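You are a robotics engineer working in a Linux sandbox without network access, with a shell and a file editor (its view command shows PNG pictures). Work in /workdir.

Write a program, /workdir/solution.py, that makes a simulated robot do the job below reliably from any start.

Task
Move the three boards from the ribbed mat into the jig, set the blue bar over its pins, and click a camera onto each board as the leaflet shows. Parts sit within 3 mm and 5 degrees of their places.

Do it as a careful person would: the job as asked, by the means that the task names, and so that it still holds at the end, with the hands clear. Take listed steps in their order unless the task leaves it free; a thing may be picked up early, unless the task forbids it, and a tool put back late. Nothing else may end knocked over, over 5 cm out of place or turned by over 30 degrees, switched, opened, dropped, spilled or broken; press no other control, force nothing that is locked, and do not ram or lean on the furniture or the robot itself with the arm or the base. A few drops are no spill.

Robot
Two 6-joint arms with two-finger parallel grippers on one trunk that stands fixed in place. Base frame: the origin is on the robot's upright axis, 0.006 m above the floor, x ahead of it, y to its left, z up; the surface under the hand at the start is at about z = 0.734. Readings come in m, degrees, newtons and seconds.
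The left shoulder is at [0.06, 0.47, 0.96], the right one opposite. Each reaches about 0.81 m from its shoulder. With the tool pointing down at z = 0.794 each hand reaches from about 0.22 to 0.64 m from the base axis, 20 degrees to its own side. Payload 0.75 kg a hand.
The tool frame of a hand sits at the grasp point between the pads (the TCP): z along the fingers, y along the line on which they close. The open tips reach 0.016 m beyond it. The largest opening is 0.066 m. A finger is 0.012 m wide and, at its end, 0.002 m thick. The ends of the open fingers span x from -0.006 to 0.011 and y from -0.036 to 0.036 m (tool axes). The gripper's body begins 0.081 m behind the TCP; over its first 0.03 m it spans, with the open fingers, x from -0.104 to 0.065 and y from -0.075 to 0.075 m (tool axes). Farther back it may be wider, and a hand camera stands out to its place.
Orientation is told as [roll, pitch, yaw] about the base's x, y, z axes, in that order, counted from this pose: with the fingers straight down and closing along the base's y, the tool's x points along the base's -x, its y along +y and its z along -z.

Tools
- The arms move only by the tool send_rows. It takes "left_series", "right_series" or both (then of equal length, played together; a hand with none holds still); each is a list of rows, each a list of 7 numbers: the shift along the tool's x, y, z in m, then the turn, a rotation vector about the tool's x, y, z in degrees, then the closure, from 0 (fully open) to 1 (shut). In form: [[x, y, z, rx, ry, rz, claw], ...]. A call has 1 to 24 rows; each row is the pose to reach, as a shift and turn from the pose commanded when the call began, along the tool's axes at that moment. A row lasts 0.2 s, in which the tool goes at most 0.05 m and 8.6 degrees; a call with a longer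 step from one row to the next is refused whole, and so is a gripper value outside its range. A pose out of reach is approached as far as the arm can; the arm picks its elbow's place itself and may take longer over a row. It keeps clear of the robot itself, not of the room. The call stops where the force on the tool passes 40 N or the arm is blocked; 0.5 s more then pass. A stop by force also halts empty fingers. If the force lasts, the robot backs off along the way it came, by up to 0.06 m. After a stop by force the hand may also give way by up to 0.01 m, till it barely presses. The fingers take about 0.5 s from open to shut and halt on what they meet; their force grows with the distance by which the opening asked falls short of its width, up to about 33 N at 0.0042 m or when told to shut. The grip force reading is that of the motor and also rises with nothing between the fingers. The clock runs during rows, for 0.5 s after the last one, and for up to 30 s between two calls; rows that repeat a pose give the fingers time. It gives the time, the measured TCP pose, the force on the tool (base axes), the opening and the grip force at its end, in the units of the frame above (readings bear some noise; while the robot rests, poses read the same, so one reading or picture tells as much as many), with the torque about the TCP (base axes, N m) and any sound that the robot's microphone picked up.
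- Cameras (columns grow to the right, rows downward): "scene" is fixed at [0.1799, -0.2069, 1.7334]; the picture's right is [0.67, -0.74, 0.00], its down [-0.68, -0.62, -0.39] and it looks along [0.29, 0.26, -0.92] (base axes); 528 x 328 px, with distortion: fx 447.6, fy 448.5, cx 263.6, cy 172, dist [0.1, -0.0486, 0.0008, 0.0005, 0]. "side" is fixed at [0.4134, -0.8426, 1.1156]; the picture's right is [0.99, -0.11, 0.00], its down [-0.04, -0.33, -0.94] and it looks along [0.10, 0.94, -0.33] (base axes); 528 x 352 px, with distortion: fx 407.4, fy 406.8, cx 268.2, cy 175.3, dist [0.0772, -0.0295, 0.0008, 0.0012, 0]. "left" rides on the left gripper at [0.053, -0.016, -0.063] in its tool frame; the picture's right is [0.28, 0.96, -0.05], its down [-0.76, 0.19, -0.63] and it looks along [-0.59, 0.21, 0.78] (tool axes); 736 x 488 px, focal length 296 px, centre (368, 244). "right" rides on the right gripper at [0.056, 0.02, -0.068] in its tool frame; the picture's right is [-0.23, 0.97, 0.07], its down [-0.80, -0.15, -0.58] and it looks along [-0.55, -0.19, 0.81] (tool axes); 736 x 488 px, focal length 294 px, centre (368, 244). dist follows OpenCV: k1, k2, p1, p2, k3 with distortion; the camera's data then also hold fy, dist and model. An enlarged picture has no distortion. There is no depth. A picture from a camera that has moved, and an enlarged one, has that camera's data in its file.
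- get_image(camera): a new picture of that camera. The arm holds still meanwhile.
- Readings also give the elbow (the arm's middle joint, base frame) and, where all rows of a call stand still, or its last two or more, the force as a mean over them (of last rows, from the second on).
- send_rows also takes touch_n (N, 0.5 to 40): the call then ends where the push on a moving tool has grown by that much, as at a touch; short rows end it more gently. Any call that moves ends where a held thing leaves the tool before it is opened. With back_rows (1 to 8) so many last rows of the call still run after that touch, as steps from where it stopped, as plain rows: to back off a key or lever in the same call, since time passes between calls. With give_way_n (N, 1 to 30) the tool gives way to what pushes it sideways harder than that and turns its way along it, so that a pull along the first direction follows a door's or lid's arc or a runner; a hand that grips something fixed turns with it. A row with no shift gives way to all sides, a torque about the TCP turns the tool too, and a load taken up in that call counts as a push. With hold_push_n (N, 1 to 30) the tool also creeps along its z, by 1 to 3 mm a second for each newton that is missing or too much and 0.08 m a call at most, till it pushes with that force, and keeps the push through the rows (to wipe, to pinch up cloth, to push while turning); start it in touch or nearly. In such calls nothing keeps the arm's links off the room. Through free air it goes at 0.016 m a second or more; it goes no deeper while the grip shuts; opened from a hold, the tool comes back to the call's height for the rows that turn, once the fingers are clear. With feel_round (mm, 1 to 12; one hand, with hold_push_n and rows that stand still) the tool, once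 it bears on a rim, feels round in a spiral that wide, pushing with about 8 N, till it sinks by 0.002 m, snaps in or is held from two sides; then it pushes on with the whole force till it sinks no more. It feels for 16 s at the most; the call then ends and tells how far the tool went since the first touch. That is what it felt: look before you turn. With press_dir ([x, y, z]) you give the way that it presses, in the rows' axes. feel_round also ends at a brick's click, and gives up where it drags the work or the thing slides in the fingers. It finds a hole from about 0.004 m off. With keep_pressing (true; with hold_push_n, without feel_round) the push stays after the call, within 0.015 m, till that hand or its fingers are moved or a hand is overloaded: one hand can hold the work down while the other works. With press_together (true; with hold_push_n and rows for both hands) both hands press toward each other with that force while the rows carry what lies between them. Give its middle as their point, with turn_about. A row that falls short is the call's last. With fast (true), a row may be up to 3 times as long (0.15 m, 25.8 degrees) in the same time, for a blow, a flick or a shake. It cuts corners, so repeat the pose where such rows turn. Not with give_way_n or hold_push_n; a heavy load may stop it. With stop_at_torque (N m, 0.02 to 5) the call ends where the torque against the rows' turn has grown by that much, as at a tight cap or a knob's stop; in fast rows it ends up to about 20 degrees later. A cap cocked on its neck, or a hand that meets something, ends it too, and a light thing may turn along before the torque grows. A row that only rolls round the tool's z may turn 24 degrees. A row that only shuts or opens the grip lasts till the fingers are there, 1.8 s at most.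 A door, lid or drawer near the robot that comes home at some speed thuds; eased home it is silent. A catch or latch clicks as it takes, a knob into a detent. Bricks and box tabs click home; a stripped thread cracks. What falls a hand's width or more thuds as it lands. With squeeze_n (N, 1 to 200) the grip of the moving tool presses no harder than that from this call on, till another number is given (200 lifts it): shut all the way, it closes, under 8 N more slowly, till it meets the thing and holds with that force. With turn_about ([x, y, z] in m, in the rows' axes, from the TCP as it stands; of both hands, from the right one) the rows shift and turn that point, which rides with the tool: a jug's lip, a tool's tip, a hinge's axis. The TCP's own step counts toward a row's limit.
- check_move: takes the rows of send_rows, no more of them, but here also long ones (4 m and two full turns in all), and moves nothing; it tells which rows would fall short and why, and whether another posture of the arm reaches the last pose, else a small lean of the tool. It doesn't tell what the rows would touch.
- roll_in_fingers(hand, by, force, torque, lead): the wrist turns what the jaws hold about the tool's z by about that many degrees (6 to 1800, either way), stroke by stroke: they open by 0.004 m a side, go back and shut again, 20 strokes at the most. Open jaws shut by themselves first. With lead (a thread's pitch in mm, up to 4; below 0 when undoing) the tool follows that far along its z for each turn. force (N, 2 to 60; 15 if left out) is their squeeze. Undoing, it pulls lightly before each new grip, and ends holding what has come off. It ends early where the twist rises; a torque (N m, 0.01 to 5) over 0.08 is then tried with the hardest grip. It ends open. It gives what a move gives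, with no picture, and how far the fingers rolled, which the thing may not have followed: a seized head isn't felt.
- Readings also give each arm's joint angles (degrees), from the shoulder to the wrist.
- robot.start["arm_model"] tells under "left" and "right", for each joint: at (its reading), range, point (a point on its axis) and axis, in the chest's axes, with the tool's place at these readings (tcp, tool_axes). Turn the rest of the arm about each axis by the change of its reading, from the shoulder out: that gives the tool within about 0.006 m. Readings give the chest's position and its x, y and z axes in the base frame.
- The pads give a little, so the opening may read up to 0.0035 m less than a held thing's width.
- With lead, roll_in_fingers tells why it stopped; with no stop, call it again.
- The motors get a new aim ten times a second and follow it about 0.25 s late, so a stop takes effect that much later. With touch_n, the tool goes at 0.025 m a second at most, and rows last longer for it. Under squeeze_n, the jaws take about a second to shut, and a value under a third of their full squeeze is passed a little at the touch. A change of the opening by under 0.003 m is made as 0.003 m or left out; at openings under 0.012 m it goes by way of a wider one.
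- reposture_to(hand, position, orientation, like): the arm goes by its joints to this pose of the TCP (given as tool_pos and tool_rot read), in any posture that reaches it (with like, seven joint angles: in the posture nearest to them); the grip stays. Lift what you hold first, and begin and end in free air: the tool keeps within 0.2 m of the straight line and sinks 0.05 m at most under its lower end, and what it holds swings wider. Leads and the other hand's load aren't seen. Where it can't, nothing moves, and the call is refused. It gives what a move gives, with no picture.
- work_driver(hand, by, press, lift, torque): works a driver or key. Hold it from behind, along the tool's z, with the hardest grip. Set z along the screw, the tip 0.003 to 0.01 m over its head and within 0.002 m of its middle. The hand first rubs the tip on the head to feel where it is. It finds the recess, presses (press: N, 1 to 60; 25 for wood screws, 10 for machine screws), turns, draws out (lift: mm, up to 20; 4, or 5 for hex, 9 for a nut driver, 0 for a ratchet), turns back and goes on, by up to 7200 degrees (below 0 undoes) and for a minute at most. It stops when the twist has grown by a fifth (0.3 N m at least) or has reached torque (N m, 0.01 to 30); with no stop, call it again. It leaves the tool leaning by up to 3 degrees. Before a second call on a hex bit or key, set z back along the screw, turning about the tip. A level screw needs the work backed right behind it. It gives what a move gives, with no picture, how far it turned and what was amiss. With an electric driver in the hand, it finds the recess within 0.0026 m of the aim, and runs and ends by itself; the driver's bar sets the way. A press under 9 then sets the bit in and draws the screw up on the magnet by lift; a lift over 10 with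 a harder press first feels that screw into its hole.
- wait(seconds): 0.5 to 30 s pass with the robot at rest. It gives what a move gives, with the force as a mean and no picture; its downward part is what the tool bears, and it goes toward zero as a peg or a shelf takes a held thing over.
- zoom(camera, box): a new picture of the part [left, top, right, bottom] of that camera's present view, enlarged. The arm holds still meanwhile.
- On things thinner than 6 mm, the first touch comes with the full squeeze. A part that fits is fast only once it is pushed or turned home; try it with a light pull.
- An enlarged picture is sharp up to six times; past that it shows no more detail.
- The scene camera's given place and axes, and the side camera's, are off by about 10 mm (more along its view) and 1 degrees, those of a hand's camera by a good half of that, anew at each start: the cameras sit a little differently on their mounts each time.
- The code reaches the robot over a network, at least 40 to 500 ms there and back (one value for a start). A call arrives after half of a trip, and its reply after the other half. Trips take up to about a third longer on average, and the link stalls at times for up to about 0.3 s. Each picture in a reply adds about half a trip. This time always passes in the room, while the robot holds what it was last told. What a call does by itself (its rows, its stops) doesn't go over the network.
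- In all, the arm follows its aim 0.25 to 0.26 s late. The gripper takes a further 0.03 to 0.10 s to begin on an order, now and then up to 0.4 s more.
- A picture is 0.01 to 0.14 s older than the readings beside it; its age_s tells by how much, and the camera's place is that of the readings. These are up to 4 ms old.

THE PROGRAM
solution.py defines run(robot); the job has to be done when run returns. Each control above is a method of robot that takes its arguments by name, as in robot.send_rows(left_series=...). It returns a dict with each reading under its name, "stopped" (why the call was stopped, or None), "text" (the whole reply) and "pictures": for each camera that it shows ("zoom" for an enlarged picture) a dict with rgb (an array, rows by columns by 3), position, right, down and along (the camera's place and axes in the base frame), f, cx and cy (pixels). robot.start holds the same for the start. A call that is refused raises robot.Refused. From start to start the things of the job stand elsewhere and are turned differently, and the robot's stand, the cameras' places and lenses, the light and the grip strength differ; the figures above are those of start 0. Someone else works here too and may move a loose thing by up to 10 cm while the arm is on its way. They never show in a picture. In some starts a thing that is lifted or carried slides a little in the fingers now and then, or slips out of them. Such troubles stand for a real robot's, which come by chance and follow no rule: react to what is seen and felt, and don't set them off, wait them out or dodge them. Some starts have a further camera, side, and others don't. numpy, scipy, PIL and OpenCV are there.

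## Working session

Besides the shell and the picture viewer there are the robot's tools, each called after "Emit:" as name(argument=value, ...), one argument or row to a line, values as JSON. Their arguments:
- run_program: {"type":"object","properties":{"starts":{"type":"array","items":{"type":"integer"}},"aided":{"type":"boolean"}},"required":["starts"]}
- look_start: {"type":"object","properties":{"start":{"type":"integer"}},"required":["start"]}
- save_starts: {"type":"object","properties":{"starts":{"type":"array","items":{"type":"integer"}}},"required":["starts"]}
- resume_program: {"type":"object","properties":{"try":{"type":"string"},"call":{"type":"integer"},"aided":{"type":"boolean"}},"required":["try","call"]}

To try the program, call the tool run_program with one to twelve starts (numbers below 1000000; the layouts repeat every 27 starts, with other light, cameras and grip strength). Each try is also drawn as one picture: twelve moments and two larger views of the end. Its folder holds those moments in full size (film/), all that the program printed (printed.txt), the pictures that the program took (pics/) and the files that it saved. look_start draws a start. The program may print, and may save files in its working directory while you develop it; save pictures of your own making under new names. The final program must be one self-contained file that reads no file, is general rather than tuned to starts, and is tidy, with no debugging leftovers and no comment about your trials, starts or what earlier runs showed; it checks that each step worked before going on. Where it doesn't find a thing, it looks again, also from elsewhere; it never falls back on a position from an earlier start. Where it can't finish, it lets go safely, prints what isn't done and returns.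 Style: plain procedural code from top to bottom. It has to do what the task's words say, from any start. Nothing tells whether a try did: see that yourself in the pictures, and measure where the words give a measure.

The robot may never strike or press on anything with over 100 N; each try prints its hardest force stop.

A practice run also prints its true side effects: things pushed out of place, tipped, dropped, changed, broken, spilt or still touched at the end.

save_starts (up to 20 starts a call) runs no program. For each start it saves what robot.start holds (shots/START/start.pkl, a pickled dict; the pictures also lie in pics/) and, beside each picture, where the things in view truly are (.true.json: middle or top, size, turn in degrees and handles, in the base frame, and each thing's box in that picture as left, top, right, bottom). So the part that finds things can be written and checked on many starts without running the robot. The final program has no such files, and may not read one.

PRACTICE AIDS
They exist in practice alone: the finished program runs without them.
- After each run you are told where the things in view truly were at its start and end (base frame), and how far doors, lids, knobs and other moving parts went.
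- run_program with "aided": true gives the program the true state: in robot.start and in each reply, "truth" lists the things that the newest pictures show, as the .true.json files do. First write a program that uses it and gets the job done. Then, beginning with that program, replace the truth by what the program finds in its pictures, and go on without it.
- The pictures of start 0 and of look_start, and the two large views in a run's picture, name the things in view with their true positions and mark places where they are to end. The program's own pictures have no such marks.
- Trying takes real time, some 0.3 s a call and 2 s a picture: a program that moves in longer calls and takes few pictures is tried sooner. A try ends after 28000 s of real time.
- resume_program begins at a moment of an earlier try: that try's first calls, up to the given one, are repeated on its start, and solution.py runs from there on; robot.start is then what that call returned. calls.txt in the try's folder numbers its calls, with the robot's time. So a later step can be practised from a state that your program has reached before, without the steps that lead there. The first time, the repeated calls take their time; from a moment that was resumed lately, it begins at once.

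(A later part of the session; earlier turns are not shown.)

```bash
cd /workdir && cat mot.py
```

```text
from vis import *

# ---------------------------------------------------------------- the arms
# Hand poses are those of the middle of the finger tips, with the axes of the tool.

TIP = pose((2.05, 0, 16))
DOWN = pose(turn=(0, 180, 0))
SHOULDERS = {"left": np.array([60, 470, 960]), "right": np.array([60, -470, 960])}
OTHER = {"left": "right", "right": "left"}
UPPER_ARM, FOREARM, WRIST = 305.8, 300.0, pose((0, 0, 199.7)) @ TIP
WIDEST = 66
SHOULDER_STOP = 81.2
CARRIER = np.array([(x, y, -depth) for x, depth, outer in ((-26, 53, 30), (8, 62, 30), (10, 85, 48), (-26, 100, 48)) for y in (5, outer)])
STIFFNESS = np.array([43, 240, 230, 65, 85, 10])


class Mishap(Exception):
    """A step did not work out."""


def wrist_of(side, hands):
    return (hands @ inv(WRIST))[..., :3, 3] - SHOULDERS[side]


def joints_for(side, hands):
    x, y, z = wrist_of(side, hands).T
    bend = np.arccos(np.clip((x * x + y * y + z * z - UPPER_ARM ** 2 - FOREARM ** 2) / (2 * UPPER_ARM * FOREARM), -1, 1))
    swing = np.arctan2(y, x)
    lift = np.arctan2(np.hypot(x, y), z) - np.arctan2(FOREARM * np.sin(bend), UPPER_ARM + FOREARM * np.cos(bend))
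    forearm = Rotation.from_euler("ZY", np.c_[swing, lift + bend])
    return np.degrees(np.c_[swing, lift, bend, (forearm.inv() * Rotation.from_matrix(hands[:, :3, :3])).as_euler("ZYZ")])


def hand_at(side, q):
    return (pose(SHOULDERS[side], (0, 0, q[0])) @ pose(turn=(0, q[1], 0)) @ pose((0, 0, UPPER_ARM), (0, q[2], 0))
            @ pose((0, 0, FOREARM), (0, 0, q[3])) @ pose(turn=(0, q[4], 0)) @ pose(turn=(0, 0, q[5])) @ WRIST)


def spare_reach(side, hands):
    """How far each hand pose is from the arm's limits, in about mm."""
    q = joints_for(side, hands)
    return np.min([598 - norm(wrist_of(side, hands), axis=1), 2 * (81 - q[:, 1]), 2 * (q[:, 4] - 12), 2 * (124 - q[:, 4]),
                   2 * (172 - abs(q[:, 5]))], axis=0)


def note(arm, reply):
    side = arm["side"]
    turn = Rotation.from_euler("xyz", reply[side + "_tool_rot"], degrees=True).as_rotvec(degrees=True)
    arm["hand"] = pose(1000 * np.array(reply[side + "_tool_pos"]), turn) @ DOWN @ TIP
    arm["width"] = 1000 * reply[side + "_width"]
    arm["reply"] = reply


def give(q):
    """How far the joints sag under the arm's weight, and how far friction holds them back."""
    out = UPPER_ARM * np.sin(np.radians(q[1])) + FOREARM * np.sin(np.radians(q[1] + q[2]))
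    return np.array([0, out / 380, .5, 0, .1, 0]), np.array([.27, out / 640, .45, .03, .05, .15])


def joints_now(arm):
    return joints_for(arm["side"], arm["hand"][None])[0]


def call(arm, control, **arguments):
    try:
        return getattr(arm["robot"], control)(**arguments)
    except arm["robot"].Refused as refusal:
        raise Mishap(f"the robot refused a call: {refusal}") from None


def take_aim(arm):
    """Gives the arm an absolute aim where it stands, from which later rows are counted."""
    position, orientation, angles = (list(arm["reply"][arm["side"] + name]) for name in ("_tool_pos", "_tool_rot", "_joint angles"))
    reply = call(arm, "reposture_to", hand=arm["side"], position=position, orientation=orientation, like=angles)
    arm["aim"], arm["trim"] = arm["hand"], np.zeros(6)
    note(arm, reply)


def send(arm, aims, **options):
    for first in range(0, len(aims), 24):
        steps = [TIP @ inv(arm["aim"]) @ aim @ inv(TIP) for aim in aims[first:first + 24]]
        rows = [[*(step[:3, 3] / 1000).tolist(), *turn_of(step).tolist(), arm["claw"]] for step in steps]
        note(arm, call(arm, "send_rows", **{arm["side"] + "_series": rows}, **options))
        arm["aim"] = aims[first:first + 24][-1]
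        arm["heard"] += arm["reply"]["text"]
        arm["stops"] = arm["stops"] + 1 if arm["reply"]["stopped"] else 0
        if arm["stops"]:
            arm["aim"] = arm["hand"]
            raise Mishap(f"the {arm['side']} arm was stopped: {arm['reply']['stopped']}")


def drive(arm, angles, step, free=True):
    """Leads the joints through the angles, aiming each ahead by its sag and its friction; in free air it learns the rest."""
    side, start = arm["side"], joints_now(arm)
    ways = np.clip(np.diff([start, *angles], axis=0) * len(angles) / 0.03, -1, 1)
    aims = [arm["aim"]]
    for q, way in zip(angles, ways):
        sag, friction = give(q)
        aim = q + arm["trim"] - sag + friction * way
        aim[1] = min(aim[1], SHOULDER_STOP)
        aims += between(aims[-1], hand_at(side, aim), step)
    send(arm, aims[1:] + aims[-1:] * 3)
    if free and aim[1] < SHOULDER_STOP:
        reached = joints_now(arm)
        lead = angles[-1] + friction * ways[-1] - reached
        moved = (reached - start) * ways[-1] > 0.12
        arm["trim"] += 0.3 * np.clip(lead - np.where(moved, friction * ways[-1], np.clip(lead, -friction, friction)), -1, 1)


def glide(arm, *goals):
    path = [hand for start, end in zip((arm["hand"], *goals), goals) for hand in between(start, end, 6)]
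    drive(arm, joints_for(arm["side"], np.array(path)), 12)


def nudge(arm, goal, free=True):
    """A short exact move: the sticky swing and elbow joints rest, so the hand may tilt a little."""
    side, q, moving = arm["side"], joints_now(arm), [1, 3, 4, 5]
    start = q.copy()
    for _ in range(3):
        hands = [hand_at(side, angles) for angles in (q, *(q + 0.1 * np.eye(6)[moving]))]
        misses = np.array([[*(goal - hand)[:3, 3], turn_of(goal @ inv(hand))[2]] for hand in hands])
        q[moving] += 0.1 * np.linalg.solve((misses[0] - misses[1:]).T, misses[0])
    if q[1] > start[1] - 0.1:
        q[1] = max(q[1], start[1] + 0.03)
    drive(arm, [q], 1, free)


def bear_down(arm, force):
    """Aims the soft joints so far past where they stand that the finger tips press straight down with the force."""
    q = joints_now(arm)
    heights = np.array([hand_at(arm["side"], angles)[2, 3] for angles in (q, *(q + np.eye(6)))])
    levers = (heights[0] - heights[1:]) / np.radians(1) / 1000
    drive(arm, [q + np.degrees(force * levers / STIFFNESS)], 4, free=False)


def rattle(arm, radius):
    """Circles and twists the hand a little as it bears down, so that what it holds slides off a chamfer."""
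    position, upright = arm["aim"][:3, 3], pose(turn=turn_of(arm["aim"]))
    circles = [pose(position + radius * np.array([np.cos(angle), np.sin(angle), 0]), (0, 0, radius / 3 * np.sin(1.5 * angle))) @ upright
               for angle in np.arange(16) * np.pi / 4]
    send(arm, circles + [arm["aim"]] * 2)


def between(start, end, step, spin=0):
    """Poses on the straight way to end; the turn about the vertical is made spin whole turns longer."""
    change = Rotation.from_matrix(end[:3, :3] @ start[:3, :3].T).as_quat(canonical=True)
    yaw = 2 * np.degrees(np.arctan2(change[2], change[3])) + 360 * spin
    tilt = turn_of(pose(turn=(0, 0, -yaw)) @ end @ inv(start))
    shift = end[:3, 3] - start[:3, 3]
    count = int(max(norm(shift) / step, np.hypot(yaw, norm(tilt)) / 6)) + 1
    upright = pose(turn=turn_of(start))
    return [pose(start[:3, 3] + k * shift, (0, 0, k * yaw)) @ pose(turn=k * tilt) @ upright
            for k in np.arange(1, count + 1) / count]


def open_to(arm, width):
    """Sets the opening that the fingers take during the next move."""
    arm["claw"] = float(np.clip(1 - width / WIDEST, 0, 1))


def set_opening(arm, width, **options):
    open_to(arm, width)
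    send(arm, [arm["aim"]] * 3, **options)


def loosen(arm):
    """Opens the fingers by the least step that they make without going wider first, and has them stay as they then are."""
    narrow = arm["width"]
    for _ in range(3):
        if arm["width"] - narrow < 2:
            open_to(arm, arm["width"] + 4.2)
            send(arm, [arm["aim"]])
    open_to(arm, arm["width"])


# ---------------------------------------------------------------- the hand cameras


def hide(view, points):
    """Leaves out the part of the view that a body with these corners covers."""
    outline = cv2.convexHull(np.int32(pixels(view, apply(inv(view["pose"]), points))))
    cv2.fillConvexPoly(view["open"], outline, 0)


def finger_corners(width, side, depths):
    return np.array([(x, side * (width / 2 + y), -d) for d in depths
                     for x in (5.3 + .2 * d, -5.3 - .353 * d) for y in (.096 * d - .3, 1.9 + .45 * d)])


def hide_fingers(view, arm):
    for side in (1, -1):
        hide(view, apply(arm["hand"], finger_corners(arm["width"], side, (-.3, 70))))
        hide(view, apply(arm["hand"], (CARRIER + (0, arm["width"] / 2, 0)) * (1, side, 1)))


def blank_view(arm):
    """The part of its view that the fingers leave to the hand's camera, without a picture."""
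    view = {**arm["lens"], "pose": arm["hand"] @ arm["mount"], "open": arm["lens"]["open"].copy()}
    hide_fingers(view, arm)
    return view


def look(arm, points=None, fingers=False):
    """A picture of the hand's camera, enlarged to the points if there are any."""
    camera, lens = arm["hand"] @ arm["mount"], arm["lens"]
    if points is None:
        picture = call(arm, "get_image", camera=arm["side"])["pictures"][arm["side"]]
    else:
        size = np.array(lens["open"].shape[::-1])
        at = np.clip(pixels(lens, apply(inv(camera), points)), 0, size)
        extent = size * np.clip((np.ptp(at, axis=0) / size).max(), 1 / 6, 1)
        corner = np.clip((at.min(0) + at.max(0) - extent) / 2, 0, size - extent)
        picture = call(arm, "zoom", camera=arm["side"], box=[*corner.tolist(), *(corner + extent).tolist()])["pictures"]["zoom"]
    view = {**make_view(picture), "pose": camera}
    if not fingers:
        hide_fingers(view, arm)
    return view


def calibrate(arm):
    """Finds the camera's true place on the hand from the outline of the fingers; tells whether they were made out."""
    given = arm["hand"] @ inv(TIP)
    shape, leeway = fingers_shape(arm["width"]), (6, 6, 8, .3, .3, .3)
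    wide = look(arm, fingers=True)
    tool, _ = best_of(fit([(wide, shape)], given, (12, 10, 8, 6, 4, 3, 2, 1), leeway, given @ pose(shift))
                      for shift in product((-15, -5, 5, 15), repeat=3))
    close = look(arm, apply(tool, shape[shape[:, 2] > 0, :3]), fingers=True)
    tool, share = fit([(wide, shape), (close, shape)], given, (1, .6, .4, .3), leeway, tool)
    if share > 0.6:
        arm["mount"] = inv(tool @ TIP) @ wide["pose"]
    return share > 0.6


def make_arm(robot, side):
    arm = {"robot": robot, "side": side, "claw": 0.0, "heard": "", "stops": 0, "lens": make_view(robot.start["pictures"][side])}
    note(arm, robot.start)
    arm["mount"] = inv(arm["hand"]) @ arm["lens"]["pose"]
    return arm
```

```bash
cd /workdir && sed -n 1,400p job.py
```

```text
from mot import *

# ---------------------------------------------------------------- the things of the job
# Boxes are x0, x1, y0, y1, z0, z1 in the thing's own frame. A grip is the hand's pose in that frame.


def make_grips(point, leans, flips=(0, 180), headings=(0,)):
    """Grips across the thing's y axis, with the fingers' lowest corner at the point; all is then turned by each heading."""
    return np.array([pose(turn=(0, 0, heading)) @ pose(np.add(point, (corner, 0, abs(corner))), (0, -lean, 0)) @ pose(turn=(0, 0, flip)) @ DOWN
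                     for lean, corner in zip(leans, 5 * np.sin(np.radians(leans))) for flip in flips for heading in headings])


def make_tilts(rolls, pitches=(0,), yaws=(0,)):
    return np.array([pose(turn=(0, 0, yaw)) @ pose(turn=(roll, pitch, 0)) for roll, pitch, yaw in product(rolls, pitches, yaws)])


def laying_out(*steps):
    """A lifted board's printer hangs from its hinge, so the board comes down nose up and backwards to lay it out."""
    return [pose((61 + ahead, 0, height), (0, -tilt, 0)) @ pose((-61, 0, 0)) for ahead, height, tilt in steps]


BOARD = {"name": "board", "stages": [(BOARD_ROUGH, 1.5), (BOARD_FINE, .3)], "tops": (20, 45), "sway": 2, "proof": .6, "apart": 45, "field": 150,
         "boxes": [(-62, 61, -31, 31, -5.5, 4), (61, 130, -41, 41, -5.5, 35), (61, 100, -41, 41, -66, 0)], "foot": 6.3,
         "grips": np.vstack([make_grips((4, .45, -4.2), range(-15, 46, 5)), make_grips((4, .45, -4.2), (-35, -25), flips=(0,))]),
         "width": 61, "opening": WIDEST, "release": WIDEST, "squeeze": 200,
         "take_tilts": make_tilts((-2, 0, 2)), "put_tilts": make_tilts(range(-6, 7, 3)),
         "travel": 145, "way_in": laying_out((25, 62, 15), (0, 42, 8), (0, 24, 0)),
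         "way_down": laying_out((70, 80, 15), (30, 52, 15), (0, 31, 0), (0, 15, 0)),
         "grip_stops": [(0, 1.5, 1)], "descent": (12, 7), "play": .6, "probing": 0, "seating": ((7, 2), (7, 4)), "proud": 1.2, "slack": (2, 2, 4.4)}
BAR = {"name": "bar", "stages": [(BAR_EDGES, 2), (BAR_EDGES, .6)], "tops": (17, 45), "sway": .05, "proof": .62, "apart": 100, "field": 200,
       "boxes": [(-152, 152, -8, 8, -15, 0)], "foot": 17,
       "grips": make_grips((-77, 0, -10), (0, 5, 10), flips=(180,), headings=(0, 180)),
       "width": 16, "opening": 36, "release": 36, "squeeze": 200,
       "take_tilts": make_tilts(range(-15, 16, 5)), "put_tilts": make_tilts(range(-15, 16, 5)),
       "travel": 110, "way_in": [pose((0, 0, 54)), pose((0, 0, 40))], "way_down": [pose((0, 0, 20))],
       "grip_stops": [(0, 1.5, 1)], "descent": (32, 28), "play": .6, "probing": 4, "seating": ((5, 2), (5, 3), (5, 3)), "proud": 5, "slack": (12, 3, 1.5)}
FIRM_BAR = {**BAR, "grips": make_grips((-46, 0, -11), (0, 5, 10), flips=(180,), headings=(0, 180)), "grip_stops": [(0, 6, 7)]}
BAR_ON_SIDE = {**FIRM_BAR, "stages": [(BAR_SIDE_EDGES, 2), (BAR_SIDE_EDGES, .6)], "sway": 1, "width": 12,
               "righted": (FIRM_BAR, pose((0, 6, -8), (-90, 0, 0)))}
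BAR_ON_BACK = {**FIRM_BAR, "stages": [(BAR_BACK_EDGES, 2), (BAR_BACK_EDGES, .6)], "sway": 1,
               "righted": (BAR_ON_SIDE, pose((0, 8, -6), (-90, 0, 0)))}
CAMERA = {"name": "camera", "stages": [(MODULE_EDGES, .5), (MODULE_EDGES, .2)], "tops": (9, 28, 47), "sway": 2, "proof": .68, "apart": 25, "field": 70,
          "boxes": [(-17.4, -13.5, -8.1, 3.1, -.3, .9), (-13.5, -4, -3.1, 3.1, -.3, .4), (-4.2, 4.2, -4.2, 4.2, -.3, 4.5)], "foot": .3,
          "grips": make_grips((0, 0, 1.2), range(-30, 46, 5)),
          "width": 8.3, "opening": 17, "release": 15, "squeeze": 32,
          "take_tilts": make_tilts((-4, 0, 4), (-5, 0, 5), range(-15, 16, 5)),
          "put_tilts": np.vstack([make_tilts(np.linspace(-4.5, 4.5, 7), (-8, -4, 0, 4), (-1.5, 0, 1.5)), make_tilts(range(-14, 15, 2), (-8, -4, 0))]),
          "travel": 95, "way_in": [pose((0, 0, 28)), pose((0, 0, 14))], "way_down": [pose((0, 0, 18))],
          "grip_stops": [(0, 1.5, 1)], "descent": (7,), "play": .8, "probing": 0, "seating": ((2, 0),), "proud": 2.4, "slack": (1.2, 1.2, 2.6)}
CAMERA_ON_BOARD = {**CAMERA, "grips": make_grips((0, 0, 1.4), range(-30, 46, 5)), "opening": 13,
                   "grip_stops": [(6, .6, 1.5), (0, 1.5, 1)]}
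JIG = {"name": "jig", "stages": [(JIG_EDGES, 3), (JIG_EDGES, .6)], "posts": JIG_POSTS, "covers": [], "tops": (8,), "sway": 2, "proof": .6, "apart": 100,
       "boxes": [(-106, 106, -156, 156, -8, 21), (-86, -70, 134, 150, 0, 44), (-86, -70, -150, -134, 0, 44)]}
REST = {"name": "module rest", "stages": [(REST_EDGES, 2), (REST_EDGES, .7)], "tops": (15,), "sway": 2, "proof": .82, "apart": 100,
        "boxes": [(-48, 48, -52, 52, -15, 0)]}
ON_FLEX = pose((-8.9, 0, .4)) @ make_grips((0, 0, 0), (40, 45, 50), flips=(180,), headings=range(-30, 31, 15))
IN_SLOT = [pose((-30, y, 16)) for y in SLOTS]
ON_PINS = [pose((-77.8, 0, 32), (0, 0, turn)) for turn in (90, -90)]
ON_BOARD = pose((46.77, -5.02, 1.35))
PLATFORM = (np.eye(4), (-500, 205, -800, 800, 0, 845))
BEHIND_JIG = (160, 600, -900, 900, 0, 300)
MAT_UNDER_BOARD = (-80, 80, -50, 50, -20, -6)
SAMPLE_BOARD = (-95, 69, -38, 46, -8, 5)
BENCH_POINTS = [(490, 230), (500, -100), (340, -150), (500, -340), (350, 90), (500, 80), (430, 380), (380, -380), (600, 330), (600, -420)]
DOUBTS = [(0, 0, 0, 0), (12, -10, 0, 0), (12, 10, 0, 0), (30, 0, 5, 0), (30, 0, -5, 0), (30, 0, 0, 5), (30, 0, 0, -5)]
TRAVEL_HEIGHT = 100
TRIES = 16


def corners_of(box):
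    return np.array(list(product(box[:2], box[2:4], box[4:])))


def offset_between(a, b):
    """Distance and angle between two poses."""
    return norm((a - b)[:3, 3]), norm(turn_of(inv(a) @ b))


def postures(kind):
    return (BAR, BAR_ON_SIDE, BAR_ON_BACK) if kind["name"] == "bar" else (kind,)


def things_of(cell, kind):
    return [thing for thing in cell["things"] if thing["kind"]["name"] == kind["name"]]


# ---------------------------------------------------------------- planning


def obstacles(cell, but=None):
    return cell["fixed"] + [(thing["place"], box) for thing in cell["things"] if thing is not but for box in thing["kind"]["boxes"]]


def clearance(places, points, blocks):
    """For each of the places, how near the points that ride on it come to any block."""
    room = np.full(len(places), 100.0)
    for frame, (x0, x1, y0, y1, _, top) in blocks:
        relative = inv(frame) @ places
        x, y, z = np.swapaxes(relative[:, :3, :3] @ points.T + relative[:, :3, 3:], 0, 1)
        room = np.minimum(room, np.max([x0 - x, x - x1, y0 - y, y - y1, z - top], axis=0).min(1))
    return room


def hand_points(opening):
    body = [(x, side * y, -depth) for side in (1, -1)
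            for x, y, depth in (*product((28, -28), (15, 30, 45, 60, 75), [80]), (-106, 25, 111), (-85, 25, 118), (56, 28, 72), (66, 28, 88))]
    corners = np.vstack([finger_corners(opening, side, (25, 36, 47, 58, 69)) for side in (1, -1)])
    return np.vstack([body, corners, (corners[::2] + corners[1::2]) / 2])


def outline_points(kind):
    return np.array([(x, y, box[4]) for box in kind["boxes"] for x in np.linspace(*box[:2], 7) for y in np.linspace(*box[2:4], 3)])


def backed_off(hands, height):
    """Hand poses that much higher: the first 30 mm straight up, the rest half way back along the fingers."""
    hands = np.array(hands)
    slant = np.maximum(np.asarray(height) - 30, 0)[..., None] / 2
    hands[..., :2, 3] += slant * hands[..., :2, 2] / hands[..., 2:3, 2]
    hands[..., 2, 3] += height
    return hands


def aloft(cell, hands, height=TRAVEL_HEIGHT):
    return backed_off(hands, np.maximum(cell["bench"] + height - hands[..., 2, 3], 0))


def strain(cell, side, thing, places, grips, way=()):
    """Grows as taking the thing, or putting it by that way, brings the hand near the arm's limits or other things."""
    kind = thing["kind"]
    stations = [places @ step @ grips for step in (*way[:1], np.eye(4))]
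    reach = np.min([spare_reach(side, hands) for hands in stations + [aloft(cell, stations[0], kind["travel"])]], axis=0)
    room = np.min([clearance(hands, hand_points(kind["opening"]), obstacles(cell, thing)) for hands in stations], axis=0)
    return np.exp(np.minimum((12 - reach) / 5, 20)) + np.exp(np.minimum((8 - room) / 4, 20))


def awkwardness(grips):
    """Fingers that stand upright hold best, and a camera that looks straight down sees best."""
    lean, slant = np.degrees(np.arccos(np.clip(-grips[:, 2, :3] @ [[0, -.6], [0, 0], [1, .8]], -1, 1))).T
    return (lean / 40) ** 2 + (slant / 42) ** 4


def eased(cell, side, thing, place, grips, way=()):
    """For each grip, the least strain with the thing at the place, and the slight tilt that gives it."""
    tilts = thing["kind"]["put_tilts" if way else "take_tilts"]
    costs = np.array([norm(turn_of(tilt) / (3, 6, 2 if way else 6)) ** 2 + strain(cell, side, thing, place @ tilt, grips, way) for tilt in tilts])
    return costs.min(0), tilts[costs.argmin(0)]


def winding(side, hands):
    """The turn of the wrist's last joint, scaled so that a change of it counts as a cost."""
    return joints_for(side, hands.reshape(-1, 4, 4))[:, 5] / 200


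def free_spots(cell, thing):
    """Places on the bare bench for the thing, and how cramped each is."""
    kind = thing["kind"]
    spots = np.array([pose((x, y, cell["bench"] + kind["foot"]), (0, 0, yaw))
                      for x in range(250, 480, 20) for y in range(-300, 301, 25) for yaw in range(0, 360, 15)])
    blocks = [block for block in obstacles(cell, thing) if block is not cell["floor"]]
    room = np.min([clearance(spots @ pose((ahead, 0, 0)), outline_points(kind) * (1, 1, 0) - (0, 0, 50), blocks)
                   for ahead in (0, kind["way_down"][0][0, 3] * 0.6)], axis=0)
    free = room >= min(15, room.max())
    elbow_room = clearance(spots[free] @ DOWN, hand_points(WIDEST), [PLATFORM])
    return spots[free], np.exp((30 - room[free]) / 8) + 4 * np.exp(-elbow_room / 35)


def plan(cell, thing, seats):
    """The best arm and grip for moving the thing, and its seat; or a free spot, if it has to be taken anew there."""
    kind = thing["kind"]
    if "grip" in thing:
        grips, takes = np.array([thing["grip"], *kind["grips"]]), {(thing["side"], 0): 0}
    else:
        grips = kind["grips"]
        takes = {(side, i): cost for side in SHOULDERS
                 for i, cost in enumerate(awkwardness(grips) + eased(cell, side, thing, thing["place"], grips)[0])}
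    if "righted" in kind:
        side, i = min(takes, key=takes.get)
        return {"cost": takes[side, i], "side": side, "grip": grips[i]}
    puts, ways = [], []
    for side, seat in product(SHOULDERS, seats):
        goal = cell["jig"]["place"] @ seat
        wound = winding(side, goal @ grips)
        carrying = abs(wound - winding(side, thing["place"] @ grips)) + 6 * thing.get("misses", 0)
        for i, cost in enumerate(awkwardness(grips) + eased(cell, side, thing, goal, grips, kind["way_in"])[0]):
            puts.append((cost, side, i, wound[i]))
            ways.append({"cost": takes.get((side, i), np.inf) + carrying[i] + cost, "side": side, "grip": grips[i], "seat": seat})
    relay_cost = 4 + 4 * thing.get("relays", 0) + 4 * ("grip" in thing)
    if min(way["cost"] for way in ways) > min(takes.values()) + min(puts)[0] + relay_cost:
        spots, cramped = free_spots(cell, thing)
        onward = np.min([cost + strain(cell, side, thing, spots, grips[i]) + abs(wound - winding(side, spots @ grips[i]))
                         for cost, side, i, wound in sorted(puts)[:5]], axis=0)
        for side, i in sorted(takes, key=takes.get)[:8]:
            carrying = abs(winding(side, spots @ grips[i]) - winding(side, thing["place"] @ grips[i]))
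            costs = takes[side, i] + carrying + strain(cell, side, thing, spots, grips[i], kind["way_down"]) + cramped + onward
            ways.append({"cost": relay_cost + costs.min(), "side": side, "grip": grips[i], "spot": spots[costs.argmin()]})
    return min(ways, key=lambda way: way["cost"])


# ---------------------------------------------------------------- moving about


def travel(cell, arm, goal, height=TRAVEL_HEIGHT, load=()):
    """Takes the hand to the goal at travel height, turning it round in the open if need be."""
    side = arm["side"]
    if arm["hand"][2, 3] < cell["bench"] + height - 15:
        withdraw(cell, arm, height)
    start, routes = arm["hand"], []
    for spin in (0, 1, -1):
        routes.append(direct := between(start, goal, 30, spin))
        for skip in (0, len(direct) // 4):
            turning = np.array(direct[skip:len(direct) - skip])
            turning[:, :2, 3] = 390, 0.6 * SHOULDERS[side][1]
            routes.append([*between(start, turning[0], 30), *turning[1:], *between(turning[-1], goal, 30)])
    points = np.vstack([hand_points(arm["width"]), *load])

    def merit(route):
        hands = np.array([start, *route])
        jump = abs(np.diff(joints_for(side, hands), axis=0)).max()
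        return min(10, spare_reach(side, hands[1:]).min(), clearance(hands[1:], points, cell["fixed"]).min(), 40 - jump) - len(route) / 20

    drive(arm, joints_for(side, np.array(max(routes, key=merit))), 45)


def withdraw(cell, arm, height):
    glide(arm, raised(arm["hand"], 30), aloft(cell, arm["hand"], max(height, arm["hand"][2, 3] + 31 - cell["bench"])))


def park(cell, arm):
    place = pose((300, 1.1 * SHOULDERS[arm["side"]][1], 950)) @ DOWN
    if offset_between(arm["hand"], place)[0] > 30:
        travel(cell, arm, place)


def use(cell, side):
    """The arm of that side, with the other one out of its way."""
    park(cell, cell["arms"][OTHER[side]])
    return cell["arms"][side]


def lower(arm, distance, step):
    """Lowers the hand till it bears on something; tells whether it does."""
    start = arm["hand"]
    while start[2, 3] - arm["hand"][2, 3] < distance:
        height = arm["hand"][2, 3]
        nudge(arm, raised(start, height - start[2, 3] - step), free=False)
        if height - arm["hand"][2, 3] < step / 2:
            return True
    return False


# ---------------------------------------------------------------- looking


def hide_thing(view, thing):
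    for box in thing["kind"]["boxes"]:
        hide(view, apply(thing["place"], corners_of(box)))


def sight(arm, kind, guesses, reach, twist, cover=None):
    """Looks closely for a thing near the guesses; gives its pose and how well it was made out."""
    edges = kind["stages"][-1][0]
    margins = np.max(reach) * corners_of((-1, 1, -1, 1, 0))
    view = arm["view"] = look(arm, apply(guesses[0], np.vstack([edges[:, :3] + margin for margin in margins])))
    if cover:
        hide_thing(view, cover)
    return home_in(view, kind, guesses, reach, twist)


def locate(arm, thing, reach, twist=4, cover=None, guesses=()):
    """Brings the thing's place up to date; the wider the reach, the more its height and tilt are in doubt too."""
    doubts = [pose((0, 0, height), (roll, pitch, 0)) for least, height, roll, pitch in DOUBTS if np.max(reach) >= least]
    place, share = sight(arm, thing["kind"], guesses or thing["place"] @ doubts, reach, twist, cover)
    if share < thing["kind"]["proof"] - 0.2:
        raise Mishap(f"the {thing['kind']['name']} was not seen where it was expected")
    thing["place"] = place


def crosswise_edges(arm, thing):
    """Which of the thing's crosswise edges show in the last picture; only they tell where it lies lengthwise."""
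    edges = thing["kind"]["stages"][-1][0]
    return match_edges(arm["view"], edges[abs(edges[:, 4]) > 0.7], thing["place"], 0.5)[3]


def on_sample_card(view, board):
    return fit([(view, SAMPLE_CARD_EDGES)], board, (8, 6, 4, 3, 2))[1] > 0.65


def discover(cell, arm, view, kind, guesses, count):
    """Adds the things of the kind that lie at the guesses, each checked in an enlarged picture, till that many are known."""
    shape, grain = kind["stages"][0]
    reach = (45, 10) if kind["name"] == "bar" else 5 * grain
    for guess in guesses:
        known = things_of(cell, kind)
        place, share = best_of(fit([(view, shape)], guess @ pose(turn=(0, 0, turn)), grain * np.array([6, 4, 3, 2, 1.4, 1]),
                                   (40, 40, 20, 2 * kind["sway"], 4, 15)) for turn in (0, 90))
        taken = any(offset_between(thing["place"], place)[0] < max(kind["apart"], 45 * ("seat" in thing)) for thing in known)
        if len(known) >= count or share < 0.6 or taken or abs(place - guess)[2, 3] > 45:
            continue
        sightings = []
        for posture in postures(kind):
            seen, share = sight(arm, posture, [place, place @ pose(turn=(0, 0, 180))], reach, 5)
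            new = all(offset_between(thing["place"], seen)[0] > 15 for thing in known)
            if kind is BOARD and on_sample_card(view, seen):
                cell["fixed"].append((seen, SAMPLE_BOARD))
            elif share > kind["proof"] and new and abs(seen - guess)[2, 3] < 45:
                sightings.append(({"kind": posture, "place": seen}, (share - 0.6) * len(posture["stages"][-1][0])))
        if sightings:
            cell["things"].append(best_of(sightings)[0])


def overlook(cell, side, point, height):
    """Brings the hand to where its camera looks down on the point between the fingers."""
    arm = use(cell, side)
    x, y = point - SHOULDERS[side][:2]
    out = np.clip(np.hypot(x, y) - 0.25 * height, 260, 560 - 0.2 * height)
    open_to(arm, WIDEST)
    travel(cell, arm, pose((*SHOULDERS[side][:2], cell["bench"] + height), (0, 0, np.degrees(np.arctan2(y, x))))
           @ pose((out, arm["mount"][1, 3] * height / 120, 0)) @ DOWN)
    return arm


def survey(cell, wanted, points, reach, side=None):
    """Looks round one point after another till the wanted number of each kind is known; tells whether it is."""
    for point in np.array(points):
        if all(len(things_of(cell, kind)) >= count for kind, count in wanted):
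            break
        arm = overlook(cell, side or ("left" if point[1] > 0 else "right"), point, min(reach + 80, 280))
        centre = pose((*point, cell["bench"]))
        view = look(arm, apply(centre, corners_of((-reach - 15, reach + 15) * 2 + (0, 15))))
        for kind, count in wanted:
            for top, posture in product(kind["tops"] if "jig" in cell else kind["tops"][:1], postures(kind)):
                if len(things_of(cell, kind)) < count:
                    shape, grain = posture["stages"][0]
                    guesses = scan(view, shape, raised(centre, top), reach, 180, grain * (1 + (reach > 150) / 2), 2 * count)
                    discover(cell, arm, view, posture, guesses, count)
            if kind is BOARD and "jig" in cell:
                discover(cell, arm, view, kind, tumbled_boards(view, cell["bench"]), count)
    return all(len(things_of(cell, kind)) >= count for kind, count in wanted)


def search(cell, kind, count, place, side=None):
    """Looks for that many further things of the kind at the place and all round it; gives those found."""
    known = len(things_of(cell, kind))
    points = [place[:2, 3] + 1.3 * kind["field"] * np.array(step) for step in sorted(product((0, -1, 1), repeat=2), key=norm)]
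    survey(cell, [(kind, known + count)], points, kind["field"], side)
    return things_of(cell, kind)[known:]


# ---------------------------------------------------------------- handling


def plumb(arm, place, grip):
    """The hand's goal for that pose on a level place. The wrist's tilt is read some degrees wrong, so the way is turned back by as much."""
    askew = np.clip(np.degrees(np.cross(place[:3, 2], (0, 0, 1))), -6, 6)
    way = (place @ grip - arm["hand"])[:3, 3]
    return pose(apply(pose(turn=askew), way) - way) @ place @ grip


def close_in(arm, goal, play, height_play):
    """Nudges the hand till it stands at the goal; it isn't lifted for a trifle, as the shoulder jerks when it turns back."""
    sunk = 0
    for tries in range(10):
        nudge(arm, raised(goal, sunk))
        *aside, above = (arm["hand"] - goal)[:3, 3]
        if norm(aside) < play * 1.1 ** tries and abs(above) < height_play + tries / 4:
            return
        if above > 8:
            break
        sunk = above if -height_play < above < 0 else 0
    raise Mishap("the hand did not get to its goal")


def touch(arm, goal):
    """Sets the hand down on what lies under it at the goal."""
    for _ in range(5):
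        close_in(arm, raised(goal, 5), 0.7, 2)
        nudge(arm, raised(goal, -1.5), free=False)
        if offset_between(arm["hand"], goal)[0] < 1.4:
            return
    raise Mishap("the fingers did not land where they should")


def approach(cell, arm, thing, grip):
    """Brings the open hand to just above its grip on the thing, looking at the thing anew at each stop."""
    open_to(arm, WIDEST)
    travel(cell, arm, aloft(cell, thing["place"] @ backed_off(grip, 70)))
    locate(arm, thing, 32, 10)
    glide(arm, plumb(arm, thing["place"], backed_off(grip, 40)))
    locate(arm, thing, 8)
    open_to(arm, thing["kind"]["opening"])
    glide(arm, plumb(arm, thing["place"], raised(grip, 16)))
    locate(arm, thing, 4)
    close_in(arm, plumb(arm, thing["place"], raised(grip, 10)), 1.5, 3)
    locate(arm, thing, 2, 2)
    found = crosswise_edges(arm, thing)
    if found.sum() < 0.4 * len(found) - 1:
        raise Mishap(f"the end of the {thing['kind']['name']} was not seen where it was expected")
```

```bash
cd /workdir && sed -n 400,900p job.py
```

```text
def grasp(cell, arm, thing, grip):
    tilt = eased(cell, arm["side"], thing, thing["place"], grip[None])[1][0]
    approach(cell, arm, thing, tilt @ grip)
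    before = thing["place"]
    for height, *play in thing["kind"]["grip_stops"]:
        close_in(arm, plumb(arm, thing["place"], raised(tilt @ grip, height)), *play)
        locate(arm, thing, 3)
    if (inv(before) @ thing["place"])[2, 2] < 0.998:
        raise Mishap(f"a finger has tipped the {thing['kind']['name']}")
    set_opening(arm, 0, squeeze_n=thing["kind"]["squeeze"])
    thing.update(grip=inv(thing["place"]) @ arm["hand"], side=arm["side"])
    check_hold(arm, thing)


def holds(arm, thing):
    return abs(arm["width"] - thing["kind"]["width"] + 1) < 3.5


def squared(grip):
    """The grip once the fingers have centred the thing and turned it square to themselves."""
    held = inv(grip)
    return inv(pose(held[:3, 3] * (1, 0, 1), np.degrees(np.cross(held[:3, 1], (0, np.sign(held[1, 1]), 0)))) @ pose(turn=turn_of(held)))


def check_hold(arm, thing):
    """Measures how the thing has slid or turned between the fingers, as far as they don't hide it."""
    if not holds(arm, thing):
        raise Mishap(f"the {thing['kind']['name']} is not in the fingers")
    edges, along = thing["kind"]["stages"][-1][0], thing["grip"][0, 3]
    for _ in range(2):
        guesses = [arm["hand"] @ pose(turn=(0, turn, 0)) @ inv(squared(thing["grip"])) for turn in sorted(range(-28, 29, 7), key=abs)]
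        thing["place"] = guesses[0]
        if count_shown(blank_view(arm), guesses[0], edges) >= 45:
            locate(arm, thing, (5, 1.2), 2, guesses=guesses)
            if crosswise_edges(arm, thing).sum() < 6:
                thing["place"] = thing["place"] @ pose(((inv(thing["place"]) @ arm["hand"])[0, 3] - along, 0, 0))
        thing["grip"] = inv(thing["place"]) @ arm["hand"]
        if offset_between(guesses[0], thing["place"])[1] < 5:
            break


def turn_over(cell, arm, bar):
    """Gives a fallen bar a quarter turn in the air, where the other hand takes it from above."""
    taker, (kind, turn) = cell["arms"][OTHER[arm["side"]]], bar["kind"]["righted"]
    giving = inv(turn) @ bar["grip"]
    grip = next(grip for grip in kind["grips"] if grip[0, 3] * giving[0, 3] < 0)
    meeting = pose((400, 0, cell["bench"] + 170), (0, 0, 90 + 90 * np.sign(giving[1, 2] * SHOULDERS[arm["side"]][1])))
    carry(cell, arm, bar, meeting @ inv(turn))
    check_hold(arm, bar)
    held = dict(bar)
    bar.update(kind=kind, place=bar["place"] @ turn)
    try:
        grasp(cell, taker, bar, grip)
    except Mishap:
        bar.update(held)
        set_opening(taker, WIDEST)
        glide(taker, raised(taker["hand"], 70))
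        raise
    set_opening(arm, kind["release"])
    glide(arm, arm["hand"] @ pose((0, 0, -70)))


def carry(cell, arm, thing, goal):
    kind, grip = thing["kind"], thing["grip"]
    travel(cell, arm, aloft(cell, goal @ grip, kind["travel"]), kind["travel"], [apply(inv(grip), outline_points(kind))])


def let_go(arm, thing):
    """Beside a snapped camera the fingers have little room and would lift its board, so they first slide out backwards."""
    bear_down(arm, 2 * snapped(arm))
    grip = thing.pop("grip")
    thing.update(place=arm["hand"] @ inv(grip), misses=0)
    if snapped(arm):
        loosen(arm)
        for back in (9, 12, 15):
            if (grip - inv(thing["place"]) @ arm["hand"])[0, 3] < 6:
                glide(arm, thing["place"] @ pose((-back, 0, -3)) @ grip)
    else:
        set_opening(arm, thing["kind"]["release"])
    glide(arm, raised(arm["hand"], 30))


def set_down(cell, arm, thing, spot):
    way = thing["kind"]["way_down"]
    carry(cell, arm, thing, spot @ way[0])
    glide(arm, *(spot @ step @ thing["grip"] for step in way))
    if not lower(arm, 40, 5):
        raise Mishap("the bench was not felt")
    let_go(arm, thing)
    thing["relays"] = thing.get("relays", 0) + 1


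def snapped(arm):
    """Tells whether a plug was heard to snap in, and not to pop out again."""
    return arm["heard"].rfind("snap") > arm["heard"].rfind("pop")


def seat_offset(arm, thing, jig, seat, reach):
    """How the thing lies to its seat, both seen from where the hand stands."""
    if "grip" in thing:
        check_hold(arm, thing)
    else:
        locate(arm, thing, reach)
    locate(arm, jig, reach, 2 + reach / 5, thing)
    return inv(jig["place"] @ seat) @ thing["place"]


def on_seat(cell, arm, thing, seat, askew=5):
    """Tells whether the thing is seen to lie on its seat by itself, turned by less than askew."""
    thing["place"] = cell["jig"]["place"] @ seat
    set_opening(arm, WIDEST)
    try:
        offset = seat_offset(arm, thing, cell["jig"], seat, 16)
    except Mishap:
        return False
    aside = offset[:2, 3] / np.maximum(thing["kind"]["slack"][:2], 2.5)
    return norm(aside) < 1 and offset[2, 3] < min(thing["kind"]["proud"] + 0.8, 3) and norm(turn_of(offset)) < askew


def check_seat(cell, arm, thing, *arguments):
    if not on_seat(cell, arm, thing, *arguments):
        raise Mishap(f"the {thing['kind']['name']} is not seen on its seat")


def sink(arm, goal):
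    """Lowers the hand toward the goal as far as it gets, in steps so short that it hardly veers where it is held up."""
    gap = np.inf
    while gap > 11 and (arm["hand"] - goal)[2, 3] < gap - 4:
        gap = (arm["hand"] - goal)[2, 3]
        nudge(arm, raised(goal, gap - 8 if gap > 11 else 0), free=False)


def press_home(arm, thing, jig, seat, aim, vigour):
    """Presses the held thing down at the aim; tells whether it is seen to touch its seat."""
    kind, hand = thing["kind"], plumb(arm, jig["place"], raised(aim, -0.5) @ thing["grip"])
    for force, radius in kind["seating"]:
        sink(arm, hand)
        bear_down(arm, vigour * force)
        if radius:
            rattle(arm, vigour * radius)
        offset = seat_offset(arm, thing, jig, seat, 3)
        ends = apply(offset, corners_of(kind["boxes"][0]) * (.8, .8, 0))[:, 2].reshape(2, -1).min(1) / kind["proud"]
        *aside, turned = np.divide([*offset[:2, 3], yaw_of(offset)], kind["slack"])
        if snapped(arm) or min(ends) < 1 and max(ends) < 3 and max(norm(aside), abs(turned)) < vigour:
            return True
    return False


def click(arm, forces):
    """Presses harder and harder till a camera's plug is heard to snap in."""
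    for force in forces:
        if not snapped(arm):
            bear_down(arm, force)


def tamp(cell, arm, camera):
    """Presses a camera that lies on its socket home with the shut fingers, from where the arm can press best."""
    grip = ON_FLEX[np.argmin(strain(cell, arm["side"], camera, camera["place"], ON_FLEX))]
    approach(cell, arm, camera, raised(grip, 4))
    set_opening(arm, 0)
    touch(arm, plumb(arm, camera["place"], grip))
    click(arm, (5, 10, 15, 20, 26, 32))
    bear_down(arm, 0)
    glide(arm, raised(arm["hand"], 30))
    if not snapped(arm):
        raise Mishap("the camera did not snap in")


def tilted_seat(cell, thing, seat):
    """The seat, tilted where that brings it within the arm's reach."""
    return seat @ eased(cell, thing["side"], thing, cell["jig"]["place"] @ seat, thing["grip"][None], thing["kind"]["way_in"])[1][0]


def lookout(cell, arm, thing, place):
    """Where to carry the thing, near the place, so that it and the fingers leave much of the jig in view."""
    jig, view = cell["jig"], blank_view(arm)
    hide_thing(view, thing)
    shifts, shown = np.array(list(product((0, -40, -80), range(-80, 81, 40), [0]))), []
    hands = aloft(cell, np.array([pose(shift) @ place @ thing["grip"] for shift in shifts]), thing["kind"]["travel"])
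    for camera in hands @ arm["mount"]:
        edges = shape_from(apply(inv(jig["place"]), camera[:3, 3]), jig["kind"]["stages"][0][0], jig["kind"])
        shown.append(count_shown({**view, "pose": camera}, jig["place"], edges))
    merits = np.minimum(shown, 300) - norm(shifts, axis=1) / 2 + 10 * np.minimum(spare_reach(arm["side"], hands), 5)
    return pose(shifts[np.argsort(-merits)[2 * thing.get("misses", 0) % 7]]) @ place


def bring_over(cell, arm, thing, seat):
    """Carries the held thing to just above its seat, or only lifts it if it all but lies there; gives the seat as the hand can reach it."""
    kind, jig = thing["kind"], cell["jig"]
    if offset_between(jig["place"] @ seat, thing["place"])[0] < 35:
        distance, angle = offset_between(np.eye(4), seat_offset(arm, thing, jig, seat, 32))
        if distance < 9 and angle < 25:
            goal, height = tilted_seat(cell, thing, seat), kind["descent"][0]
            glide(arm, raised(arm["hand"], height), plumb(arm, jig["place"], raised(goal, height + 3) @ thing["grip"]))
            seat_offset(arm, thing, jig, seat, 8)
            return goal
    carry(cell, arm, thing, lookout(cell, arm, thing, jig["place"] @ tilted_seat(cell, thing, seat) @ kind["way_in"][0]))
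    seat_offset(arm, thing, jig, seat, 32 + 10 * thing.get("misses", 0))
    goal = tilted_seat(cell, thing, seat)
    carry(cell, arm, thing, jig["place"] @ goal @ kind["way_in"][0])
    for steps, reach in (kind["way_in"][:1], 14), (kind["way_in"][1:], 8):
        glide(arm, *(plumb(arm, jig["place"], goal @ step @ thing["grip"]) for step in steps))
        seat_offset(arm, thing, jig, seat, reach)
    return goal


def hover(arm, thing, jig, seat, goal):
    """Brings the held thing to just above the goal, guided by the hand's camera."""
    kind = thing["kind"]
    for height in kind["descent"]:
        close_in(arm, plumb(arm, jig["place"], raised(goal, height) @ thing["grip"]), kind["play"] + (height - kind["descent"][-1]) / 5, 2)
        seat_offset(arm, thing, jig, seat, 2)


def ease_off(arm, thing):
    bear_down(arm, 0)
    glide(arm, raised(arm["hand"], thing["kind"]["descent"][0]))


def land(arm, thing, jig, seat, goal):
    """Sets the held thing on its seat; each time that it misses or sticks, with more vigour and, for the bar, shifted lengthwise."""
    for vigour, probe in (1, 0), (1.2, 1), (1.4, -1), (1.6, 2):
        aim = goal @ pose((probe * thing["kind"]["probing"] * thing["grip"][0, 0], 0, 0))
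        hover(arm, thing, jig, seat, aim)
        if press_home(arm, thing, jig, seat, aim, vigour):
            return
        ease_off(arm, thing)
    raise Mishap(f"the {thing['kind']['name']} does not go home")


def set_in(cell, arm, thing, seat):
    land(arm, thing, cell["jig"], seat, bring_over(cell, arm, thing, seat))
    let_go(arm, thing)


def click_on(cell, arm, camera, seat):
    """Presses the held camera into its socket. Where the fingers can't do that, they lay it there and press it from above."""
    jig, goal = cell["jig"], bring_over(cell, arm, camera, seat)
    camera["kind"] = CAMERA_ON_BOARD
    if abs(roll := turn_of(goal)[0]) < 5:
        land(arm, camera, jig, seat, goal)
        click(arm, (8, 13, 18))
        if not snapped(arm):
            ease_off(arm, camera)
            seat_offset(arm, camera, jig, seat, 4)
    if not snapped(arm):
        hover(arm, camera, jig, seat, goal)
        settling = pose((0, -roll / 20, 4 + norm(turn_of(goal)) / 12))
        close_in(arm, plumb(arm, jig["place"], settling @ goal @ camera["grip"]), 0.6, 0.6)
    let_go(arm, camera)
    if not snapped(arm):
        check_seat(cell, arm, camera, seat, 3)
        tamp(cell, arm, camera)


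def deliver(cell, arm, thing, way):
    """Takes the held thing along the planned way; tells whether that has put it on its seat."""
    if "seat" in way:
        (click_on if thing["kind"]["name"] == "camera" else set_in)(cell, arm, thing, way["seat"])
        check_seat(cell, arm, thing, way["seat"])
    elif "spot" in way:
        set_down(cell, arm, thing, way["spot"])
    else:
        turn_over(cell, arm, thing)
    return "seat" in way


def recover(cell, arm, thing):
    """Gets the hand clear after a mishap and looks for the thing if it is lost; gives a list of what there is to go on with."""
    kind = thing["kind"]
    if "grip" in thing and (snapped(arm) or arm["stops"] > 1 or not holds(arm, thing)):
        let_go(arm, thing)
    withdraw(cell, arm, kind["travel"])
    take_aim(arm)
    if "grip" in thing:
        thing.update(place=arm["hand"] @ inv(thing["grip"]), misses=thing.get("misses", 0) + 1)
    if "grip" in thing or snapped(arm):
        return [thing]
    cell["things"] = [other for other in cell["things"] if other is not thing]
    return search(cell, kind, 1, thing["place"], arm["side"])


def bring(cell, kind, seats, chosen=()):
    """Brings the handiest thing of the kind to one of the seats, by way of the bench if no one grip suits both ends.

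    Gives the thing, and whether it was seen on its seat: a camera that has snapped in is never taken off again."""
    upset = False
    for _ in range(TRIES):
        try:
            if upset:
                chosen = recover(cell, arm, thing)
                if snapped(arm):
                    upset = not on_seat(cell, arm, thing, seats[0])
                    break
            things, upset = chosen or [thing for thing in things_of(cell, kind) if "seat" not in thing], False
            if not things:
                survey(cell, [(kind, len(things_of(cell, kind)) + 1)], BENCH_POINTS, 2 * kind["field"])
                continue
            way, thing = min(((plan(cell, thing, seats), thing) for thing in things), key=lambda pair: pair[0]["cost"])
            arm, upset = use(cell, way["side"]), True
            arm["heard"] = ""
            if way["cost"] > 1e5:
                raise Mishap(f"the {kind['name']} is out of reach")
            if "grip" not in thing:
                grasp(cell, arm, thing, way["grip"])
            seated = deliver(cell, arm, thing, way)
            chosen, upset = [thing], False
            if seated:
                break
        except Mishap as mishap:
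            print("Trying again, as", mishap)
    else:
        raise Mishap(f"no {kind['name']} could be put in its place")
    thing["seat"] = way.get("seat", seats[0])
    return thing, not upset


def settled(jig, thing):
    """The thing, with the very place where it was seen to lie as its seat."""
    seen = inv(jig["place"]) @ thing["place"]
    thing["seat"] = pose((*seen[:2, 3], thing["seat"][2, 3]), (0, 0, yaw_of(seen)))
    return thing


def loaded_jig(boards, bars, detailed):
    """The jig with its seated things, which hide some of its edges and add their own; fine ones only of the detailed boards."""
    edges = [JIG_EDGES] + [moved(BOARD_ROUGH, board["seat"]) for board in boards]
    return {**JIG, "covers": [(thing["seat"], box) for thing in boards + bars for box in thing["kind"]["boxes"]],
            "stages": [(np.vstack(edges + [moved(BAR_EDGES[::3], bar["seat"]) for bar in bars]), 2),
                       (np.vstack(edges + [moved(BOARD_FINE, board["seat"]) for board in detailed]), .6)]}


# ---------------------------------------------------------------- the job


def set_up(cell):
    for arm in cell["arms"].values():
        take_aim(arm)
        park(cell, arm)
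    for side, arm in cell["arms"].items():
        if not calibrate(arm) and not any(calibrate(overlook(cell, side, point, 200)) for point in np.array(BENCH_POINTS[:5])):
            raise Mishap(f"the {side} fingers were not made out")
    needed = [(BOARD, 3), (JIG, 1), (BAR, 1)]
    survey(cell, needed + [(REST, 1)], BENCH_POINTS, 300)
    if not survey(cell, needed, BENCH_POINTS, 150):
        raise Mishap("not all things were found")
    cell["jig"] = things_of(cell, JIG)[0]
    cell["bench"] = np.mean([thing["place"][2, 3] - thing["kind"]["tops"][0] for thing in cell["things"]])
    cell["floor"] = (np.eye(4), (-2000, 2000, -2000, 2000, 0, cell["bench"]))
    cell["fixed"] += [cell["floor"], (cell["jig"]["place"], BEHIND_JIG)]
    cell["fixed"] += [(pose((ahead, 0, 0)) @ board["place"], MAT_UNDER_BOARD) for board in things_of(cell, BOARD) for ahead in (0, 60)]


def work(cell, undone):
    jig, boards = cell["jig"], []
    for number, seat in enumerate(IN_SLOT, 1):
        boards.append(settled(jig, bring(cell, BOARD, [seat])[0]))
        jig["kind"] = loaded_jig(boards, [], boards)
        undone.remove(f"board {number}")
    bar = settled(jig, bring(cell, BAR, ON_PINS)[0])
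    undone.remove("the bar")
    for rest in things_of(cell, REST):
        search(cell, CAMERA, 4, rest["place"])
    for number, board in enumerate(boards, 1):
        jig["kind"] = loaded_jig(boards, [bar], [board])
        board["kind"] = {**BOARD, "covers": [(inv(board["seat"]) @ bar["seat"], BAR["boxes"][0])]}
        camera, seen = bring(cell, CAMERA, [board["seat"] @ ON_BOARD])
        if seen:
            undone.remove(f"camera {number}")
        if not on_seat(cell, cell["arms"][camera["side"]], board, board["seat"]):
            undone.append(f"board {number}")
            bring(cell, BOARD, [board["seat"]], [board])
            undone.pop()


def clear_hands(cell):
    """Puts down what is still held and takes both hands out of the way."""
    for thing in cell["things"]:
        if "grip" in thing:
            spots, cramped = free_spots(cell, thing)
            costs = cramped + strain(cell, thing["side"], thing, spots, thing["grip"], thing["kind"]["way_down"])
            set_down(cell, cell["arms"][thing["side"]], thing, spots[costs.argmin()])
    for arm in cell["arms"].values():
        park(cell, arm)


def run(robot):
    cell = {"arms": {side: make_arm(robot, side) for side in SHOULDERS}, "things": [], "bench": 740.0, "fixed": [PLATFORM]}
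    undone = ["board 1", "board 2", "board 3", "the bar", "camera 1", "camera 2", "camera 3"]
    try:
        set_up(cell)
        work(cell, undone)
    except Mishap as mishap:
        print("Giving up, as", mishap)
    try:
        clear_hands(cell)
    except Mishap as mishap:
        print("The hands are not clear, as", mishap)
    print("Not done: " + ", ".join(undone) if undone else "Done.")
```

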